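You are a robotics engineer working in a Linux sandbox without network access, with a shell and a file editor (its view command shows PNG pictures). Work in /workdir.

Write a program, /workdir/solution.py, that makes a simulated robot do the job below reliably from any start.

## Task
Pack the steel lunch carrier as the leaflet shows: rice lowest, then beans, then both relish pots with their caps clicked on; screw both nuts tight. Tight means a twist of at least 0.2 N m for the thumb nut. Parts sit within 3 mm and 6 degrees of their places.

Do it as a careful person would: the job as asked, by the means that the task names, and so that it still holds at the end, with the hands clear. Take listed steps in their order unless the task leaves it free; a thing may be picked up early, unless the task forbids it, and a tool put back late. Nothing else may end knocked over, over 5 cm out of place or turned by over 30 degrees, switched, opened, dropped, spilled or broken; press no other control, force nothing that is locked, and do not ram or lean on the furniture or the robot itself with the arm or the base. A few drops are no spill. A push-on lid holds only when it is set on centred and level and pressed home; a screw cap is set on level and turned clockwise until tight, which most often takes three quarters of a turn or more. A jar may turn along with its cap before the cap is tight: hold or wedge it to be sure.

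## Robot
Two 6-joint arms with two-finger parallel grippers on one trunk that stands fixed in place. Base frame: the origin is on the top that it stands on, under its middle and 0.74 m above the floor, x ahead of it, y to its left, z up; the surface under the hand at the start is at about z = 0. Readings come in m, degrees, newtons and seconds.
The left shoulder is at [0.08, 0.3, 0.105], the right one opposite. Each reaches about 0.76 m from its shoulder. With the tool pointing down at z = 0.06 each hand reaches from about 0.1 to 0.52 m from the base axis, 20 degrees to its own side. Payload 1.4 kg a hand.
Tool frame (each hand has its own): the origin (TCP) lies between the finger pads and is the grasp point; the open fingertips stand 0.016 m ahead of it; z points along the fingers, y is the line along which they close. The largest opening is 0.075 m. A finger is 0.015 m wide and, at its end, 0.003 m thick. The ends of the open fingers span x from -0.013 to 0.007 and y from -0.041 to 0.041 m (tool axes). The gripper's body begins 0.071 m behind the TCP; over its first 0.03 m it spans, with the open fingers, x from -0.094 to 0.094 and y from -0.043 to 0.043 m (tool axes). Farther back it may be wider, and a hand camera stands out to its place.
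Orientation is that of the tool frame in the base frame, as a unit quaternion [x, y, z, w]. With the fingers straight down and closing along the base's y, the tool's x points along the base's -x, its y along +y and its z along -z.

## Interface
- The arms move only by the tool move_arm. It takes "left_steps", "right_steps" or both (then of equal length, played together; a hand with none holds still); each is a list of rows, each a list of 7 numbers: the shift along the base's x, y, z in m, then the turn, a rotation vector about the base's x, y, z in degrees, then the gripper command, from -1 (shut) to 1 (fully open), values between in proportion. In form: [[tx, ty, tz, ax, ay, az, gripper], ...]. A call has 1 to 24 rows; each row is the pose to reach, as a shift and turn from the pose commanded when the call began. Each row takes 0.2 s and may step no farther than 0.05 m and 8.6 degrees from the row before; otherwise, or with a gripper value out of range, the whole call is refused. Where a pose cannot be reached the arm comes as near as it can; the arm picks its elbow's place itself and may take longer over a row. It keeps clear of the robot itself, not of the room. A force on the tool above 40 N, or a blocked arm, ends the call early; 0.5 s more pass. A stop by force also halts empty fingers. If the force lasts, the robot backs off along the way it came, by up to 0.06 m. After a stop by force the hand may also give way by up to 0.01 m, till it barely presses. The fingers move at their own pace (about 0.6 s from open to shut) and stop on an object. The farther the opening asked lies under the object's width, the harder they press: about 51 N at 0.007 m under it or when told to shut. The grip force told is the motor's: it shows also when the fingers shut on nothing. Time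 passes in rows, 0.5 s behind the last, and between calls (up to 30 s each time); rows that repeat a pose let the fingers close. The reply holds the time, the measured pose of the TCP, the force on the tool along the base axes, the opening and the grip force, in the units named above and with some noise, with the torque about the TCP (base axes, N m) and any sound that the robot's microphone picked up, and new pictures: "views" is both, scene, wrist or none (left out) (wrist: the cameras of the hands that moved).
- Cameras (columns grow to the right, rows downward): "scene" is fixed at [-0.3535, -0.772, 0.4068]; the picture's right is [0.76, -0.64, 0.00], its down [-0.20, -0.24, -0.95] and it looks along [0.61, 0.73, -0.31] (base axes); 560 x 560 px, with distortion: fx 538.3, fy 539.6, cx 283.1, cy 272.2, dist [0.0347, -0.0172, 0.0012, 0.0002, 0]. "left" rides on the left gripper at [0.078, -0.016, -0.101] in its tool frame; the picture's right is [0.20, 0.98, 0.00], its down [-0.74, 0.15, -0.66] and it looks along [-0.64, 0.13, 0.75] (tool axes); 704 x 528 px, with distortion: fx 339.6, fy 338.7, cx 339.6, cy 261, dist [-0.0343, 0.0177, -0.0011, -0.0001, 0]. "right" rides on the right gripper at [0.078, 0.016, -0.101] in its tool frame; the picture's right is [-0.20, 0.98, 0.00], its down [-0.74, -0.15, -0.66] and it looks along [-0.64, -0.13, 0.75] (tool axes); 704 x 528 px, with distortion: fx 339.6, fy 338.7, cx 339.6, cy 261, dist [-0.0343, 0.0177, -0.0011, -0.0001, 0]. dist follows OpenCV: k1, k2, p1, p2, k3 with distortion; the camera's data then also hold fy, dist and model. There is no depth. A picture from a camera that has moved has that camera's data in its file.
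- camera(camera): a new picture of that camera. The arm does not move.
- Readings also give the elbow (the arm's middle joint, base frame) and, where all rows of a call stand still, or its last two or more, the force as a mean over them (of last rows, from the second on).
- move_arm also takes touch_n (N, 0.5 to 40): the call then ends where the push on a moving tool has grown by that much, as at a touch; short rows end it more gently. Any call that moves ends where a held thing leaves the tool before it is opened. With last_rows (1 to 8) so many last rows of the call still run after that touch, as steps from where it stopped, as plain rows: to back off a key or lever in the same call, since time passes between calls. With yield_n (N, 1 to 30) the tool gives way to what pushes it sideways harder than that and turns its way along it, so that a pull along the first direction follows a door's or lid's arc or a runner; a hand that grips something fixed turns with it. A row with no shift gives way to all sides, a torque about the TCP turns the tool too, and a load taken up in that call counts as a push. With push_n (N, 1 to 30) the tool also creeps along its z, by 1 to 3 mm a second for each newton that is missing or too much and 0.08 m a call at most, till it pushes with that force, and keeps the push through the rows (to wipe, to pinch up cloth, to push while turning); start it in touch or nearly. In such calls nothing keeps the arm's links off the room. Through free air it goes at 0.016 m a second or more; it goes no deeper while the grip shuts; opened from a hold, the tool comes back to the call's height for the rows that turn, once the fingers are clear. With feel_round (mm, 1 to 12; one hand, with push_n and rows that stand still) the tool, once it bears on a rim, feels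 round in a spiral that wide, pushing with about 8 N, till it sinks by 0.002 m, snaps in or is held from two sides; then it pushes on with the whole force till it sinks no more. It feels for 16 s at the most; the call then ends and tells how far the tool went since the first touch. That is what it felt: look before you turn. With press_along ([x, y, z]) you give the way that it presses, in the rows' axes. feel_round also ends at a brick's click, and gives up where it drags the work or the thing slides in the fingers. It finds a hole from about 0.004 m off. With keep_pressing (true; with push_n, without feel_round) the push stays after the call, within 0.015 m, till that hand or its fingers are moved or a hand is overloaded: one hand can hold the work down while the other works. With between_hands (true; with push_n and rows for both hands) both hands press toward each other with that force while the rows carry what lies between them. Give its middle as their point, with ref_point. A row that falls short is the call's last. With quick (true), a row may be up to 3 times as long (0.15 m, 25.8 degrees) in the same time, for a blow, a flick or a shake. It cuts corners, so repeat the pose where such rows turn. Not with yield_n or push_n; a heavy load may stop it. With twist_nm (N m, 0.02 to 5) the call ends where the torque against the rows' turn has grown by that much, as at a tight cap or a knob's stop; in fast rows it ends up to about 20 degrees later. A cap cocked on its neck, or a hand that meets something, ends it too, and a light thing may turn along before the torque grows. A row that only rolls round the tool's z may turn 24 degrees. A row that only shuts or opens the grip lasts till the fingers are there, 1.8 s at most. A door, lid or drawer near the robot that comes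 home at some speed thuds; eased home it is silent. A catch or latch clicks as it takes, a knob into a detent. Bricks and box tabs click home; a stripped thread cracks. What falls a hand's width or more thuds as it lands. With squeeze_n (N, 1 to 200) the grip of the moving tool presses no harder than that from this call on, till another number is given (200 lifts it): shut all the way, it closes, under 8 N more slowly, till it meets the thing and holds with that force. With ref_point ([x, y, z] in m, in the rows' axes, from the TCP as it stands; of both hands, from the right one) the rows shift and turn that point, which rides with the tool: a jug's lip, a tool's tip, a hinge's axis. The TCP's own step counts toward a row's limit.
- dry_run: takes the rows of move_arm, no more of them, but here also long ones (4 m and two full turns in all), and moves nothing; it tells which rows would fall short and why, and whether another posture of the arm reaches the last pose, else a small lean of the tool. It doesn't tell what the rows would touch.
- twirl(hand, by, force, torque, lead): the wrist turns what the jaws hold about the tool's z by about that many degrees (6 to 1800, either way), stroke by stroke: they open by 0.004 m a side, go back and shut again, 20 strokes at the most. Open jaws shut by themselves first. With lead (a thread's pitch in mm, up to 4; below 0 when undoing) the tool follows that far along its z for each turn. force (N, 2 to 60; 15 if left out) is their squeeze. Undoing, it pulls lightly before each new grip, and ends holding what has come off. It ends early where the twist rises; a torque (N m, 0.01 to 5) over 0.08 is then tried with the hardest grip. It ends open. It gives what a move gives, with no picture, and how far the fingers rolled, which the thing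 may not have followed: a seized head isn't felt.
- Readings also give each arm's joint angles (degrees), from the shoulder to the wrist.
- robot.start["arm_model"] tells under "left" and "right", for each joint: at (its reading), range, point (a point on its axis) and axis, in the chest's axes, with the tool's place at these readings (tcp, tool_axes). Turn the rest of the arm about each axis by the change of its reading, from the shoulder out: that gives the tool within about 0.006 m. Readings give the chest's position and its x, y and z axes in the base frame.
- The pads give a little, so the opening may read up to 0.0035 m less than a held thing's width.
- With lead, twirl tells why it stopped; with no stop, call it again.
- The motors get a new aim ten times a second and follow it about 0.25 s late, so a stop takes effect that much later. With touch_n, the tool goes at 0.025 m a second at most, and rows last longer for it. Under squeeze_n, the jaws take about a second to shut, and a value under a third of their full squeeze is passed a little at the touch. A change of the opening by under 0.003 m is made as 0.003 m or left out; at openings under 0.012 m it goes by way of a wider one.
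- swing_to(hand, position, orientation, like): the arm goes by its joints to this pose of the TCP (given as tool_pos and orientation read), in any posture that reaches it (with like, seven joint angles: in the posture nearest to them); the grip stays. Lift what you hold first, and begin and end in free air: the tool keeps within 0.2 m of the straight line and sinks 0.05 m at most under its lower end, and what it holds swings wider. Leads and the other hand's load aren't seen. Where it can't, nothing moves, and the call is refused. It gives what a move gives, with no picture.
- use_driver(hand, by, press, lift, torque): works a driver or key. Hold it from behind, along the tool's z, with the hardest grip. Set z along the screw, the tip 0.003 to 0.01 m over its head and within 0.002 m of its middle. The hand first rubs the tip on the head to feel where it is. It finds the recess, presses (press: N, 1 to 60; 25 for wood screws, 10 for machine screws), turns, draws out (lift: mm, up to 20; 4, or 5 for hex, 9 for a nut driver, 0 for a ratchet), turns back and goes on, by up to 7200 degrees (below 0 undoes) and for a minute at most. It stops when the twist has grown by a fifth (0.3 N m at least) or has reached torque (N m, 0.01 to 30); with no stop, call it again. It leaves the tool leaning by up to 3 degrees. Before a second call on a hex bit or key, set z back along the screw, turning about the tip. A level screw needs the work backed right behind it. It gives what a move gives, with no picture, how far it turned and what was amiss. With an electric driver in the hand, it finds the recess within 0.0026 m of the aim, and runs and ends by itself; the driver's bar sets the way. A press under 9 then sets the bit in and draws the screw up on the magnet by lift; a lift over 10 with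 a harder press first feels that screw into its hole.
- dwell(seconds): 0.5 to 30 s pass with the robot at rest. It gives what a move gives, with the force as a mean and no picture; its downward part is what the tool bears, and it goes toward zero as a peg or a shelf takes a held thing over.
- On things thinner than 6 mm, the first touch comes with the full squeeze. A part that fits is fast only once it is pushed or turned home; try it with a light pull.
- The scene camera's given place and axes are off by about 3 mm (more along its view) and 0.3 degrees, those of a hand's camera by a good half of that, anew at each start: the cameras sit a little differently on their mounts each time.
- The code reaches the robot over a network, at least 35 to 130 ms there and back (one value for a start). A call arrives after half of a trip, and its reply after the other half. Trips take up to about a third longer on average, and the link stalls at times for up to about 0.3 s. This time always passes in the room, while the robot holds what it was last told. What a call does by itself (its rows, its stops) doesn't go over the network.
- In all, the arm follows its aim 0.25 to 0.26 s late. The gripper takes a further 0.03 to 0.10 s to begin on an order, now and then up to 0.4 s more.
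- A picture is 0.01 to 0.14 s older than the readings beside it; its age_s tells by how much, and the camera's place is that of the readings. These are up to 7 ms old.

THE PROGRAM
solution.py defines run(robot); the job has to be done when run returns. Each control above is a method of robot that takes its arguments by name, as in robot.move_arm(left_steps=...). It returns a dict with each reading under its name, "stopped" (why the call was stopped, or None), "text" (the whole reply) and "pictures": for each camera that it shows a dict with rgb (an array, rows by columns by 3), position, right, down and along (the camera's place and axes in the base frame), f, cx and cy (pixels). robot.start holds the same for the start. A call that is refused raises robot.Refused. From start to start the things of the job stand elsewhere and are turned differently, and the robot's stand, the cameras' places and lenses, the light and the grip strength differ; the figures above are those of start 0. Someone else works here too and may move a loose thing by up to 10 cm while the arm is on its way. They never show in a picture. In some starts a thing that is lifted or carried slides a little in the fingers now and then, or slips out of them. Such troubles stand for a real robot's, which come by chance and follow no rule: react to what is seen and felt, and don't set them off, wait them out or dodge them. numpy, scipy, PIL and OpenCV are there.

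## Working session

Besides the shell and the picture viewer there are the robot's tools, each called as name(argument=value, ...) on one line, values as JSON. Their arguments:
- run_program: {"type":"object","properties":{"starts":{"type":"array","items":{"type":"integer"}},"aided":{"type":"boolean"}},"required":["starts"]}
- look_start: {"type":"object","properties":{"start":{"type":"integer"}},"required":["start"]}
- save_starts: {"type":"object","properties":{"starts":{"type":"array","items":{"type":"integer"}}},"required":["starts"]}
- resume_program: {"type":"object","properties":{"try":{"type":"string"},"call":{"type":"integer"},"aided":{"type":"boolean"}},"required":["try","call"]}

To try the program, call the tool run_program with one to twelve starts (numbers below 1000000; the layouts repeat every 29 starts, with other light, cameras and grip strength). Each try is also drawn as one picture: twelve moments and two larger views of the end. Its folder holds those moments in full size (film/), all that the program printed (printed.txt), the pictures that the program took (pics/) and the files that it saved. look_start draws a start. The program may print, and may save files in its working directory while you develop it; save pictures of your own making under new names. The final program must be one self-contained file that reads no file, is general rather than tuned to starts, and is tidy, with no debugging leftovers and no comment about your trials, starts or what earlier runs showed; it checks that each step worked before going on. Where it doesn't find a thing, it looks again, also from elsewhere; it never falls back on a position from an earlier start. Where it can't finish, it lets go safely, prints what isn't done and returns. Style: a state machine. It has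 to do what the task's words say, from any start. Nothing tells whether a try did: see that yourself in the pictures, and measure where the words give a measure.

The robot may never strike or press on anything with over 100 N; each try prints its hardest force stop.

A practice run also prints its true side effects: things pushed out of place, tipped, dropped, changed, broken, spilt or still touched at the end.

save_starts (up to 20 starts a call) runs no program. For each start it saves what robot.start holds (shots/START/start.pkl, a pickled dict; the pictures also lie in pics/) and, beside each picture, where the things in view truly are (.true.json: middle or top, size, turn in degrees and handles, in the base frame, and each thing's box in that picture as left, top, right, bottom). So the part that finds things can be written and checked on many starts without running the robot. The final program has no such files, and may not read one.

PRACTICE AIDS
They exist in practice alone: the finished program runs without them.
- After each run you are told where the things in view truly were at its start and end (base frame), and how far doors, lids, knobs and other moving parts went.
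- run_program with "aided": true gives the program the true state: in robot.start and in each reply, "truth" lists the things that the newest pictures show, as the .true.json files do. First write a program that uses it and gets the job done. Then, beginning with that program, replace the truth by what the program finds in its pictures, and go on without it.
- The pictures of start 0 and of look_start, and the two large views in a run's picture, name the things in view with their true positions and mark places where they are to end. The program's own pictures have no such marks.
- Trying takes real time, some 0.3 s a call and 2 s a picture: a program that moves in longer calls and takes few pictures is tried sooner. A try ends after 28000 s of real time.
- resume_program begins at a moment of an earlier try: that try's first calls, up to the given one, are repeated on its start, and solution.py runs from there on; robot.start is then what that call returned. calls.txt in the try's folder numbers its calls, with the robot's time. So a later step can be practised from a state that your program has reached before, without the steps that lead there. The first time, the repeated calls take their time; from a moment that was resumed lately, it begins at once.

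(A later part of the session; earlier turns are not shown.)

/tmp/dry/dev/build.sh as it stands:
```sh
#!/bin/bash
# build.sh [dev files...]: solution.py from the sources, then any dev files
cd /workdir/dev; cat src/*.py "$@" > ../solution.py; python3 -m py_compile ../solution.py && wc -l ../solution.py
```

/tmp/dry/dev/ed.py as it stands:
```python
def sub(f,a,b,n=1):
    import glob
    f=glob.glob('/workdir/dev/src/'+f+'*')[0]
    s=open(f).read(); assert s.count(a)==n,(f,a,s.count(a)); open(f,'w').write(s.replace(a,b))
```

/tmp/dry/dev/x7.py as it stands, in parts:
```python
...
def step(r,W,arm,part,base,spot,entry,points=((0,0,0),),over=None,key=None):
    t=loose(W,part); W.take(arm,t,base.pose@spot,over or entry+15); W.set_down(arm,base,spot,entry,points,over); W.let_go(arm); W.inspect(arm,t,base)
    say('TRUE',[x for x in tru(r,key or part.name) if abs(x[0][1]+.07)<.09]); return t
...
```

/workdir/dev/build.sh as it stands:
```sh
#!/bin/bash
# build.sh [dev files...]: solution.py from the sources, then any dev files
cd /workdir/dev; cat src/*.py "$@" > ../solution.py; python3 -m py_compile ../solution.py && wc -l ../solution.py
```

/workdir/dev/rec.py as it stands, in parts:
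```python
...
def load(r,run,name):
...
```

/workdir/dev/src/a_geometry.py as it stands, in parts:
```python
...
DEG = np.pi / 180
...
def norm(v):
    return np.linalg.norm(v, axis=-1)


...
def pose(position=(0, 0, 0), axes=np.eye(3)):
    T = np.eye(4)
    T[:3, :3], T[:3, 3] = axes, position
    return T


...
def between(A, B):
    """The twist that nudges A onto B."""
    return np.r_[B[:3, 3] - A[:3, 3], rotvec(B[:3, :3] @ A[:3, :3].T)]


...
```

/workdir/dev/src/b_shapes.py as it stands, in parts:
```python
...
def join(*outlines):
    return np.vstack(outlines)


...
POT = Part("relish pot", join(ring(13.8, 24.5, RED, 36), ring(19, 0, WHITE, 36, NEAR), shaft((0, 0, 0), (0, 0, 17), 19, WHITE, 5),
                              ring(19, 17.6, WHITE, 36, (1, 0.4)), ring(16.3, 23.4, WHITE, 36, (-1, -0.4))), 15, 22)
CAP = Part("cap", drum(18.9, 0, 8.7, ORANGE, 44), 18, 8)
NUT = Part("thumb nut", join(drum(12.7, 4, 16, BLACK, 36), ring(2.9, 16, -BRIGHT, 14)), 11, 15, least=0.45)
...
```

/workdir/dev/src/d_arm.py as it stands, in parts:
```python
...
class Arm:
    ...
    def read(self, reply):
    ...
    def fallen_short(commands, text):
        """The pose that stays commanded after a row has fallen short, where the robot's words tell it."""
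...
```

```bash
cd /workdir/dev; python3 - <<'E'
from ed import sub
sub('h_',"        _, load.pose = max(fits[:1] + [option","        arm.hold_quality, load.pose = max(fits[:1] + [option")
sub('d_',"        self.load, self.hold, self.widths = None, np.eye(4), (0, 0)\n","        self.load, self.hold, self.hold_quality, self.widths = None, np.eye(4), 1.0, (0, 0)\n")
sub('i_','''        slide = between(self.gripped, self.arm.hold) / (1 + self.regrips / 2)
        if self.step.part in (POT, CAP, NUT) and (norm(slide[:3]) > 1.8 or norm(slide[3:]) > 2.5 * DEG):
''','''        slide = between(self.gripped, self.arm.hold) / (1 + self.regrips / 2)
        unseen = self.step.part is not POT and self.arm.hold_quality < 0.35 / (1 + self.regrips)
        if self.step.part in (POT, CAP, NUT) and (unseen or norm(slide[:3]) > 1.8 or norm(slide[3:]) > 2.5 * DEG):
''')
E
grep -n "hold_quality" src/*.py; cat src/g_grips.py; cat x11.py; cat lg.sh sum.sh; ls /workdir; ls /workdir/*/ | head -80
```

```text
src/d_arm.py:53:        self.load, self.hold, self.hold_quality, self.widths = None, np.eye(4), 1.0, (0, 0)
src/h_hands.py:40:        arm.hold_quality, load.pose = max(fits[:1] + [option for option in fits if option[0] > load.part.least], key=lambda option: option[0])
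src/i_packer.py:130:        unseen = self.step.part is not POT and self.arm.hold_quality < 0.35 / (1 + self.regrips)


# ---------------------------------------------------------------- choosing a grip

def pinch(point, yaw, pitch, floor):
    """The hand that pinches a part at point, with its fingertips at the height floor."""
    return hand_pose(point, yaw, pitch) @ pose((0, 0, (point[2] - floor - 16.5) / np.cos(pitch * DEG)))


@dataclass
class Grip:
    """Where and how a part is held: the opening before, the widths while held, and its weight."""

    spots: list
    floor: float
    pitches: tuple
    opening: float
    widths: tuple
    weight: float
    squeeze: float = 200.0
    lift: float = 30.0

    def hands(self, pitches=()):
        return [pinch(point, yaw, pitch, self.floor) for pitch in pitches or self.pitches for point, yaw in self.spots]


def wall_spots(turns_, sides):
    """Places on a tin's rim, to the right (1) or left (-1) of its ears' line, turned this far round it."""
    return [(place(upright((0, 0, 41), side * turn), -side * Y * RIM_RADIUS), side * turn) for turn in turns_ for side in sides]


def wall_grip(weight):
    """Held by its right wall, a tin leaves the frame in the camera's sight."""
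    return Grip(wall_spots((12, -12, 24), (1,)), 36, (28, 34, 37), 18, (0.6, 6), weight)


GRIPS = {RICE: wall_grip(2.5), BEANS: wall_grip(2.5), RELISH: wall_grip(1.2),
         LID: Grip([(Z * 6.5, 0)], 2.2, (12, 20, 28, 35), 30, (13, 20), 0.5),
         POT: Grip([(Z * 12, 0)], 8, (0, 5, 35, 30, 40), 45, (33, 40), 0.3, squeeze=25),
         CAP: Grip([(Z * 5.5, 0)], 2, (8, 3, 32, 26), 45, (33, 40), 0.05, squeeze=20),
         BAR: Grip([((-7, 0, 39.4), 0)], 27, (28, 20, 35), 28, (9, 16), 0.9),
         NUT: Grip([(Z * 11, 0)], 4, (20, 16, 24, 12), 33, (21, 28), 0.1, squeeze=30),
         SPOON: Grip([(Z * 120, 0)], 110, (15, 8, 22), 18, (0.3, 12), 0.2, lift=45),
         FORK: Grip([(Z * 120, 0)], 110, (15, 22, 30, 8), 18, (0.3, 12), 0.2, lift=45)}


def spare_hands(part):
    """Hand poses that serve only to move a part that stands close to the arm's foot."""
    grip = replace(GRIPS[part], spots=wall_spots((12, -12, 45, -45), SIDES)) if part in TINS else GRIPS[part]
    hands = grip.hands((0, -12, -17, -22, -27))
    return hands + [shifted(hand, 4 * X) for hand in hands if part in (POT, CAP, NUT)]


def ease(arm, grip, T, obstacles, heights):
    """How far a hand pose, raised to these heights, keeps from the joints' limits, the robot's body and the obstacles."""
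    least = 9.0
    for height in heights:
        q = arm.solve(raised(T, height))
        least = min(least, arm.chain.margin(q))
        if least < -6:
            return -np.inf
        gaps = [arm.clearance(raised(T, height), opening, obstacles) for opening in (grip.opening, np.mean(grip.widths))]
        least = min(least, 0.6 * arm.room(q), 1.5 * min(gaps))
    return least - abs(q[5]) / 4


def turns(arm, part, T, hand, obstacles, heights=(0, 30)):
    """The turns that leave a part at pose T the same, each with its ease for this hand pose, the easiest first."""
    poses = [T @ upright((0, 0, 0), turn) for turn in np.arange(0, 360, part.period or 8)]
    rated = [(ease(arm, GRIPS[part], turned @ hand, obstacles, heights), turned) for turned in poses]
    return sorted(rated, key=lambda option: -option[0])


def drawn_up(arm, part, T, hand, height):
    """The hand that holds a part this high above pose T; cutlery is turned in its hole as far as the joints need."""
    if part not in CUTLERY:
        return arm.eased(raised(T @ hand, height))
    poses = [raised(T @ upright((0, 0, 0), angle) @ hand, height) for angle in (0, 15, -15, 30, -30, 45, -45, 60, -60)]
    return next((above for above in poses if arm.margin(above) > 4), poses[0])


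def suited_hands(arm, part, T, obstacles, heights):
    """The hand poses that suit a part's goal nearly as well as any does, the best first."""
    rated = [(min(turns(arm, part, T, hand, obstacles, heights)[0][0], 5.5), hand) for hand in GRIPS[part].hands()]
    rated.sort(key=lambda option: -option[0])
    say('  suited', [(round(e, 1), round(180 - tilt_of(h))) for e, h in rated[:5]])  #D
    return [hand for rating, hand in rated if rating > max(rated[0][0] - 1.5, -2)]


def first_grasp(arm, things, hands, obstacles, failed, least):
    """A thing, turned as it is to be taken, and the first of these hand poses with which the arm gets at it."""
    def fresh(T):
        return all(norm(between(T, old) * vec(1, 1, 1, 60, 60, 60)) > 6 for old in failed)

    options = []
    for hand, thing in itertools.product(hands, things):
        rated = turns(arm, thing.part, thing.pose, hand, obstacles(thing), (0, 10 if thing.part in (POT, *CUTLERY) else 30))
        options += [(rating, thing, T, hand) for rating, T in rated if fresh(T @ hand)][:3]
        if any(option[0] > 5.5 for option in options):
            break
    options = sorted(options, key=lambda option: -option[0])[:8]
    for spare, (rating, thing, T, hand) in itertools.product((6, 2), options):
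        if rating > least and arm.margin(T @ hand) > 0.7 and arm.allows(T @ hand, spare):
            say('  grasp', thing.part.name, rating, T[:3, 3], 'pitch', 180 - tilt_of(hand), 'yaw', wrap(heading((T @ hand)[:3, 1]) - 90))  #D
            thing.pose = T
            return thing, hand
    return None


def widest_arc(arm, nut, hand, obstacles):
    """The first and last yaw of the longest clockwise stroke with this hand pose, for a nut that ends at this point."""
    def free(yaw):
        return ease(arm, GRIPS[NUT], upright(nut, yaw) @ hand, obstacles, (-1, 14)) > 2.5

    run = max([list(run) for usable, run in itertools.groupby(range(220, -140, -5), free) if usable], key=len, default=[])
    if len(run) < 8:
        raise Trouble("the hand has no room to turn the nut")
    spare = max(len(run) - 25, 0) // 2
    return run[spare], run[-1 - spare]
def run(robot):
    r=Rec(robot); W=Packer(r)
    W.run(W.survey_all)
#!/bin/bash
# lg.sh run-glob from-regex [lines] [cols]
awk -v p="$2" '$0~p{f=1} f' /workdir/runs/$1/log.txt | grep -vE "^ *(twist|stroke) " | sed 's/  */ /g; s/\[ /[/g; s/np.float64//g; s/array//g; s/-0\. /0 /g; s/ n=[0-9]* on=.*//' | cut -c1-${4:-170} | head -${3:-60}
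#!/bin/bash
# sum.sh run-prefix : a line for each try
cd /workdir/runs
for d in $1*; do echo "$d $(grep -c TROUBLE $d/log.txt) troubles; rebase $(grep -c rebase $d/log.txt); $(grep END $d/log.txt | cut -c1-60) $(grep TROUBLE $d/log.txt | sed 's/TROUBLE //' | cut -c1-70 | head -14 | tr '\n' ';')"; done
__pycache__
dev
pics
runs
shots
solution.py
start0
/workdir/__pycache__/:
solution.cpython-313.pyc

/workdir/dev/:
ba1.py
ba2.py
bar2.py
bar3.py
build.sh
calls.py
crop.py
cut.py
cut2.py
cut3.py
cut4.py
dq.py
dry.py
dryc.py
drym.py
e1.py
e_.py
ear1.py
ed.py
em.py
final.sh
final_v1.py
head.txt
hull.py
jumps.py
kin.py
last.sh
lg.sh
lib0.py
mont.py
nut1.py
off.py
poses_006_start1.pkl
poses_006_start9.pkl
pot1.py
rec.py
reg.py
roomfit.py
roomfit2.py
sfm.py
shapefit.py
src
sum.sh
sv.py
t.py
t2.py
t3.py
t4.py
t5.py
t6.py
t_survey.py
tail.txt
v0.py
v1.py
v2.py
x1.py
x10.py
x11.py
x12.py
x13.py
x14.py
x2.py
x3.py
x4.py
x5.py
x6.py
x7.py
x8.py
x9.py

/workdir/pics/:

/workdir/runs/:
002_start1
004_start0
005_start9
```

```bash
cd /workdir/dev; cat src/b_shapes.py; cat src/e_survey.py
```

```text
# ---------------------------------------------------------------- outlines
# An outline has a row for each sample: point, tangent, the way it faces, tone and tube radius.
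# The inside lies left of the tangent; the tone is the colour step from outside to inside.

ANY = vec(0, 0, 0)
BRIGHT = unit(vec(1, 1, 1))
STEEL = unit(vec(1, 0, 0.6))
WHITE = unit(vec(0.5, 0.3, 1))
ORANGE = unit(vec(1, -0.7, -0.9))
RED = unit(vec(0.6, -1, -0.4))
BLUE = unit(vec(-1, -0.2, 0.7))
BLACK = unit(vec(0, -1, -0.3))
NEAR, FAR = (1, 0), (-1, 0)


def samples(points, tangents, tone, swell=0.0, facing=ANY):
    columns = [np.broadcast_to(column, (len(points), 3)) for column in (points, tangents, facing, tone)]
    return np.column_stack(columns + [np.full(len(points), float(swell))])


def ring(radius, z, tone, count, facing=(0, 0), x=0.0, y=0.0, swell=0.0, arc=(0, 360)):
    """A level circle, seen where the way given by facing (outward, upward) points toward the eye."""
    angles = (arc[0] + (np.arange(count) + 0.5) / count * (arc[1] - arc[0])) * DEG
    out = np.c_[np.cos(angles), np.sin(angles), np.zeros(count)]
    return samples(vec(x, y, z) + radius * out, np.cross(Z, out), tone, swell, facing[0] * out + facing[1] * Z)


def line(a, b, tone, count, swell=0.0, facing=ANY):
    a, b = vec(*a), vec(*b)
    return samples(a + (b - a) * (np.arange(count)[:, None] + 0.5) / count, unit(b - a), tone, swell, facing)


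def shaft(a, b, radius, tone, count):
    return np.vstack([line(a, b, tone, count, radius), line(b, a, tone, count, radius)])


def join(*outlines):
    return np.vstack(outlines)


def moved(outline, T):
    return np.c_[place(T, outline[:, :3]), outline[:, 3:6] @ T[:3, :3].T, outline[:, 6:9] @ T[:3, :3].T, outline[:, 9:]]


def lens(half_width, half_height, z, swell, count):
    """An upright ellipse in the plane of x and z, with a round edge."""
    cos, sin = (f((np.arange(count) + 0.5) / count * 2 * np.pi)[:, None] for f in (np.cos, np.sin))
    across, up = X * (half_width - swell), Z * (half_height - swell)
    face = samples(Z * z + across * cos + up * sin, unit(up * cos - across * sin), ANY, swell, -Y)
    return join(face, moved(face, upright((0, 0, 0), 180)))


def drum(radius, bottom, top, tone, count, x=0.0, y=0.0):
    """The silhouette of an upright cylinder, seen from above."""
    return join(ring(radius, bottom, tone, count, NEAR, x, y), ring(radius, top, tone, count, FAR, x, y),
                shaft((x, y, bottom), (x, y, top), radius, tone, int(count * (top - bottom) / (6 * radius)) + 1))


def box(xs, ys, zs):
    return np.array(list(itertools.product(xs, ys, zs)), float)


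def plate(half_length, half_width, corner, middle, tone, spacing):
    """The top edge of a flat plate with round corners."""
    pieces = []
    for quarter, (along, across) in enumerate([(half_length, half_width), (half_width, half_length)] * 2):
        side = line((corner - along, -across, 0), (along - corner, -across, 0), tone, round(2 * along / spacing))
        bend = ring(corner, 0, tone, round(1.6 * corner / spacing), x=along - corner, y=corner - across, arc=(-90, 0))
        points, tangents = (join(side, bend)[:, i:i + 3] @ rotation(Z * quarter * np.pi / 2).T for i in (0, 3))
        pieces.append(samples(points + middle, tangents, tone))
    return join(*pieces)


# ---------------------------------------------------------------- the parts
# Each stands on its origin; x runs along its ears, rods, holes or flat side.

@dataclass(eq=False)
class Part:
    """A kind of thing. Its round body hides what lies behind; after a turn by period it looks the same.

    The foot holds outlines that show only while it is lifted; unseen holds beads that have no outline;
    screens are boxes, as middle and half size, in its other pieces that hide things.
    """

    name: str
    outline: np.ndarray
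    radius: float = 0.0
    height: float = 0.0
    period: float = 0.0
    hollow: bool = False
    least: float = 0.55
    foot: tuple = ()
    unseen: tuple = ()
    screens: tuple = ()

    def beads(self):
        """Small balls along its edges, as rows of middle and radius."""
        beads = np.vstack([np.c_[self.outline[:, :3], np.abs(self.outline[:, 12])], *self.unseen])
        return beads[beads[:, 3] < 10]

    def planes(self):
        """Planes that enclose it."""
        normals = unit(np.vstack([ring(1, 0, ANY, 24, arc=(-7.5, 352.5))[:, :3], Z, -Z]))
        reach = (self.outline[:, :3] @ normals.T + np.abs(self.outline[:, 12:])).max(0)
        return np.c_[normals, -np.r_[reach[:-1], 0]]


SIDES = (-1, 1)
ROD_X, ROD_TOP = 64.0, 168.0
PLATE_TOP = 6.0
SOCKET_X, SOCKET_Y, SOCKET_TOP = 30.0, 71.8, 45.4
RIM_RADIUS = 49.1
EAR_BOTTOM = 27.0
SEAT_X, SEAT_TOP = 22.5, 3.0
TIER, LID_SEAT, CAP_SEAT, BAR_SEAT = 48.0, 35.0, 17.6, 150.0
THREAD_START, NUT_SEAT, THREAD_LEAD = 162.0, 155.8, 1.0
BOARD_TOP = 8.0


RIM = join(ring(RIM_RADIUS, 44.5, STEEL, 80, swell=1.2), ring(RIM_RADIUS, 44.5, -WHITE, 80, swell=-1.2))
EARS = join(*[join(ring(7.8, 38.9, ANY, 20, FAR, side * ROD_X, arc=(-50 - 90 * side, 230 - 90 * side)),
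                   ring(7.8, EAR_BOTTOM, ANY, 20, NEAR, side * ROD_X, arc=(-50 - 90 * side, 230 - 90 * side)),
                   ring(3.72, 38.9, -BRIGHT, 18, x=side * ROD_X)) for side in SIDES])


def tin_part(name, band):
    outline = join(ring(49.33, 44.5, ANY, 80, (-1, 0.1), swell=0.87), ring(48.1, 44.9, ANY, 80, (1, -0.1)), EARS,
                   ring(50.15, 6.9, band, 40, (1, -0.15)), ring(50.15, 18.8, -band, 40, (1, -0.15)),
                   ring(47.7, 2.2, ANY, 40, (1, -0.3), swell=2.5), shaft((0, 0, 20), (0, 0, 42), 50, ANY, 5))
    return Part(name, outline, 47.3, 44.5, 180, hollow=True, least=0.5,
                screens=[((side * ROD_X, 0, 33), (5.2, 5.2, 5.4)) for side in SIDES])


def cutlery_part(name, tone, head):
    neck = [line((side * 3.2, 0, 82), (side * 3.2, 0, 96), ANY, 4) for side in SIDES]
    handle = join(shaft((0, 0, 44), (0, 0, 74), 4.8, tone, 14), ring(3.6, 76.4, tone, 16, FAR, swell=1))
    return Part(name, join(handle, *neck, head), period=180,
                foot=(shaft((0, 0, 3), (0, 0, 44), 4.8, ANY, 10), ring(4.8, 0, ANY, 24, NEAR)),
                unseen=[(0, 0, z, 4.8) for z in range(5, 44, 6)])


RICE = tin_part("rice tin", unit(vec(1, 0.3, -1)))
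BEANS = tin_part("bean tin", RED)
RELISH = tin_part("relish tin", unit(vec(-0.3, -1, 0.7)))
TINS = (RICE, BEANS, RELISH)
LID = Part("lid", join(ring(52.13, 11.9, STEEL, 80), ring(44.4, 11.9, ANY, 60), drum(8.9, 0.8, 10.4, -BRIGHT, 20)),
           51.3, 11.3, hollow=True)
POT = Part("relish pot", join(ring(13.8, 24.5, RED, 36), ring(19, 0, WHITE, 36, NEAR), shaft((0, 0, 0), (0, 0, 17), 19, WHITE, 5),
                              ring(19, 17.6, WHITE, 36, (1, 0.4)), ring(16.3, 23.4, WHITE, 36, (-1, -0.4))), 15, 22)
CAP = Part("cap", drum(18.9, 0, 8.7, ORANGE, 44), 18, 8)
NUT = Part("thumb nut", join(drum(12.7, 4, 16, BLACK, 36), ring(2.9, 16, -BRIGHT, 14)), 11, 15, least=0.45)
GRIP_ENDS = join(*[ring(5.1, z, BLACK, count, (0, 1), swell=1.58, arc=arc)
                   for z, count, arc in ((16.5, 6, (-85, -25)), (16.5, 6, (25, 85)), (-16.5, 8, (110, 250)))])
HALF_BAR = join(moved(GRIP_ENDS, pose((0, 0, 39.3), rotation(Y * 90 * DEG))), line((-16, 0, 39.3), (16, 0, 39.3), BLACK, 8, 6.67),
                ring(3.59, 5.1, ANY, 18, x=ROD_X), ring(2.58, 5.1, ANY, 12, (1, -0.5), x=26),
                shaft((26, 0, 18), (26, 0, 29), 3, ANY, 3))
BAR = Part("carrying bar", join(plate(75, 10.1, 0, (0, 0, 5.1), ANY, 5.3), HALF_BAR, moved(HALF_BAR, upright((0, 0, 0), 180))),
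           period=180, unseen=[(side * 26, 0, z, 3.5) for side in SIDES for z in range(8, 40, 4)],
           screens=[((0, 0, 2.5), (74.5, 9.6, 2.2)), ((0, 0, 39.3), (16, 4.5, 4.5)),
                    *[((side * 26, 0, 23), (1.6, 1.6, 16)) for side in SIDES]])
SPOON = cutlery_part("spoon", RED, lens(15, 22.6, 118.5, 1.1, 32))
FORK = cutlery_part("fork", BLUE, join(line((-10, 0, 108.4), (10, 0, 108.4), ANY, 6), *[
    join(shaft((side * 9.8, 0, 99), (side * 9.8, 0, 137), 1.3, ANY, 8), line((side * 4, 0, 98.3), (side * 10, 0, 98.3), ANY, 3))
    for side in SIDES]))
CUTLERY = (SPOON, FORK)
FRAME = Part("frame", join(plate(80, 70.5, 20.7, (0, 14.1, 5.1), ANY, 6.1), *[
    join(drum(8.06, 5.1, SOCKET_TOP, tone, 16, side * SOCKET_X, SOCKET_Y),
         ring(5.16, SOCKET_TOP, -BRIGHT, 14, x=side * SOCKET_X, y=SOCKET_Y),
         shaft((side * ROD_X, 0, 6), (side * ROD_X, 0, 126), 2.95, ANY, 20),
         shaft((side * ROD_X, 0, 126), (side * ROD_X, 0, 155), 2.95, ANY, 12),
         shaft((side * ROD_X, 0, 157), (side * ROD_X, 0, ROD_TOP - 1), 2.8, ANY, 4))
    for side, tone in zip(SIDES, (RED, BLUE))]), period=360)


# ---------------------------------------------------------------- the hand

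def hand_bodies(width):
    """Corners of the convex pieces of the hand that its own camera sees."""
    bodies = [box((-98, 6), (-49, 49), (-100, -69)), box((-98, 14), (-26, 26), (-100, -68))]
    levels = [box((back, 7.5), (0, thick), (z,)) for z, back, thick in
              ((15, -7, 2), (-14, -35, 6.5), (-33, -59, 15.5), (-48, -96, 24), (-70, -98, 25))]
    for side, piece in itertools.product(SIDES, zip(levels, levels[1:])):
        bodies.append((np.vstack(piece) + Y * width / 2) * vec(1, side, 1))
    return bodies


@functools.cache
def hand_hulls(width, camera_y):
    """The bounding planes of all pieces of the hand, its wrist and its camera."""
    mount = [box((-76, -12), (-32, 32), (-190, -100)), box((64, 92), (camera_y - 14, camera_y + 14), (-117, -86)),
             np.vstack([box((-14,), (-10, 10), (-126, -104)), box((66,), (camera_y - 9, camera_y + 9), (-120, -100))])]
    return [np.unique(ConvexHull(corners).equations.round(4), axis=0) for corners in hand_bodies(width) + mount]


def finger_outline(width, camera_side):
    pieces = []
    for side in SIDES:
        edges = [((6.4, 7.0, -9.1), (6.2, 3.0, 13.9), 10), ((6.5, 20.9, -44.1), (6.4, 8.0, -13.1), 20),
                 ((-11.4, -0.2, 7.9), (-47.7, 2.1, -32.1), 22), ((4.4, 0.9, 17.3), (4.4, 0.3, 17.3), 3),
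                 ((4.4, 26.5, -57.1), (4.4, 26.4, -52.1), 6) if side == camera_side else
                 ((5.4, 24.1, -65.1), (5.4, 24.0, -51.1), 12)]
        for a, b, count in edges:
            ends = [(vec(*end) + Y * width / 2) * vec(1, side, 1) for end in (a, b)]
            pieces.append(line(*ends[::side], -BRIGHT, count))
    return join(*pieces)


# ---------------------------------------------------------------- spotting things and calibrating on them

def thinned(outline, count):
    return outline[::max(1, len(outline) // count)]


def spot(views, part, around, reach, most=1, turn=16):
    """Standing things of this part within reach and turn of the pose around, the best supported first."""
    if part in TINS:
        rims = search(views, RIM[::3], around, reach, 3, apart=30, most=most + 4)
        guesses = [guess for T, _ in rims for guess in search(views, join(RIM[::4], EARS), T, 2, 2, np.arange(-87, 90, 3))]
    else:
        yaws = np.arange(-turn, turn + 1, 4) if part.period else (0,)
        guesses = search(views, thinned(part.outline, 60), around, reach, 3, yaws, most=most + 2)
    found = {}
    for T, _ in guesses:
        thing = Thing(part, T)
        quality = fit(views, thing, (8, 6, 4, 3, 2, 2))
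        if quality > part.least and all(norm(thing.at - other.at) > 18 or quality > found[other] for other in found):
            found = {other: q for other, q in found.items() if norm(thing.at - other.at) > 18} | {thing: quality}
    return sorted(found, key=found.get, reverse=True)[:most]


def sifted(views, things, stock):
    """The things that all pictures support best: no two at one place, and no more of a part than its stock."""
    kept, quality = [], {thing: support(views, thing) for thing in things}
    for thing in sorted(things, key=quality.get, reverse=True):
        wanted = sum(other.part is thing.part for other in kept) < stock[thing.part]
        if wanted and quality[thing] > 0.6 * thing.part.least and all(norm(thing.at - other.at) > 20 for other in kept):
            kept.append(thing)
    return kept


def tin_likeness(views, tin):
    """How much a tin looks like the rice, bean and relish tin, by its filling and by its band."""
    band = ring(50.2, 13, ANY, 60, NEAR)
    filling = place(tin.pose, join(*[ring(radius, 33, ANY, radius) for radius in (10, 20, 30)])[:, :3])
    inside, outside = [np.ones((1, 3))], [np.ones((1, 3))]
    for view in views:
        points, pixels, _, seen = view.trace(band, tin.pose)
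        seen &= (unit(view.eye - points) * (band[:, 6:9] @ tin.pose[:3, :3].T)).sum(-1) > 0.2
        outside.append(view.lookup(view.image, pixels[seen & view.unblocked(points)]))
        pixels = view.project(filling[~tin.hides(view.eye, filling)])
        inside.append(view.lookup(view.image, pixels[view.lookup(view.clear, pixels) > 0]))
    red = np.median(unit(np.vstack(inside)) @ (X - Y))
    blue = np.median(unit(np.vstack(outside)) @ (Z - X))
    return dict(zip(TINS, (0.0, red - 0.22, blue - 0.1)))


def by_its_ears(view, T):
    """A tin's pose, turned where its ears clearly show elsewhere."""
    options = []
    for turn in (0, -16, -13, -10, -7, 7, 10, 13, 16):
        ears = Thing(Part("ears", EARS), T @ upright((0, 0, 0), turn), leeway(0.5, 0.3, 0.2, 2))
        quality = fit_alone(view, ears, (6, 4, 3, 2, 2))
        options.append((quality, ears.pose) if turn else (quality + 0.15, T))
    say('   ears', [round(float(q), 2) for q, _ in options])  #D
    return max(options, key=lambda option: option[0])[1]


def first_sight(view, part, around, reach, most):
    """Things of this part in an uncalibrated arm's picture; the wrist's offset is tried out, then fitted."""
    chain, trials = view.chain, []
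    for offset in (0, -3, 3, -6, 6, -9, 9):
        chain.calibration = np.eye(18)[3] * offset * DEG
        view.update()
        found = search([view], thinned(part.outline, 50), around, reach, 3.5, apart=40, most=most)
        trials.append((sum(score for _, score in found), chain.calibration, found))
    _, chain.calibration, found = max(trials, key=lambda trial: trial[0])
    view.update()
    things = [Thing(part, T) for T, score in found if score > 0.5 * found[0][1]]
    calibrate([view], things, (12, 10, 8, 6, 4, 3, 2), 0)
    return [thing for thing in things if support([view], thing) > part.least]


def line_up(view, things):
    """Shift a new view so that the known things fall on their images."""
    shifts = np.array([(x, y, 0.0) for x in range(-21, 22, 3) for y in range(-21, 22, 3)])
    scores = sum(match([view], thinned(thing.outline, 60), thing.pose, shifts, 2.5) for thing in things)
    if np.max(scores) > 0.4:
        view.slack[:3] -= shifts[np.argmax(scores)]
        view.update()


def calibrate(views, things, reaches=(3, 2, 2), least=0.45):
    """Fit the arms' calibration and the things to all pictures in which these show where they are thought to be."""
    sightings = [(view, thing) for view in views for thing in things if support([view], thing) >= least]
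    if sightings:
        adjust(sightings, reaches, list(dict.fromkeys(view.chain for view, _ in sightings)))
    for view in views:
        view.update()
```

```bash
cd /workdir/dev; python3 - <<'E'
import sys,re,numpy as np
src=''.join(open('src/'+f).read() for f in sorted(__import__('os').listdir('src')) if f.endswith('.py'))
ns={'say':print}
exec(compile(src,'s','exec'),ns)
Arm=ns['Arm'];pose=ns['pose']
cmds=[pose((0,0,0)),pose((10,0,0)),pose((20,0,0))]
for t in ["row 1 (row 1: the arm would meet the robot's body; short by 0.003 m and 1.0 degrees)","row 2 (row 2: the arm would meet the robot's body; short by 0.03 m and 1.0 degrees)"]:
    print(Arm.fallen_short(cmds,t).round(3))
E
grep -h -o "out of reach[^}]*" /workdir/runs/04*/calls.txt | head -5; grep -rh "out of reach" /workdir/runs/04*/*.txt | cut -c1-250 | head; ./build.sh rec.py x11.py
```

```text
[[1. 0. 0. 7.]
 [0. 1. 0. 0.]
 [0. 0. 1. 0.]
 [0. 0. 0. 1.]]
[[ 1.  0.  0. 10.]
 [ 0.  1.  0.  0.]
 [ 0.  0.  1.  0.]
 [ 0.  0.  0.  1.]]
  # 308 move_arm {'right hand out of reach, approached as far as the arm can': "row 1 (row 1: the arm would meet the robot's body; short by 0.003 m and 1.0 degrees)"}
  # 322 move_arm {'right hand out of reach, approached as far as the arm can': "row 2 (row 2: the arm would meet the robot's body; short by 0.007 m and 2.0 degrees)"}
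2045 ../solution.py
```

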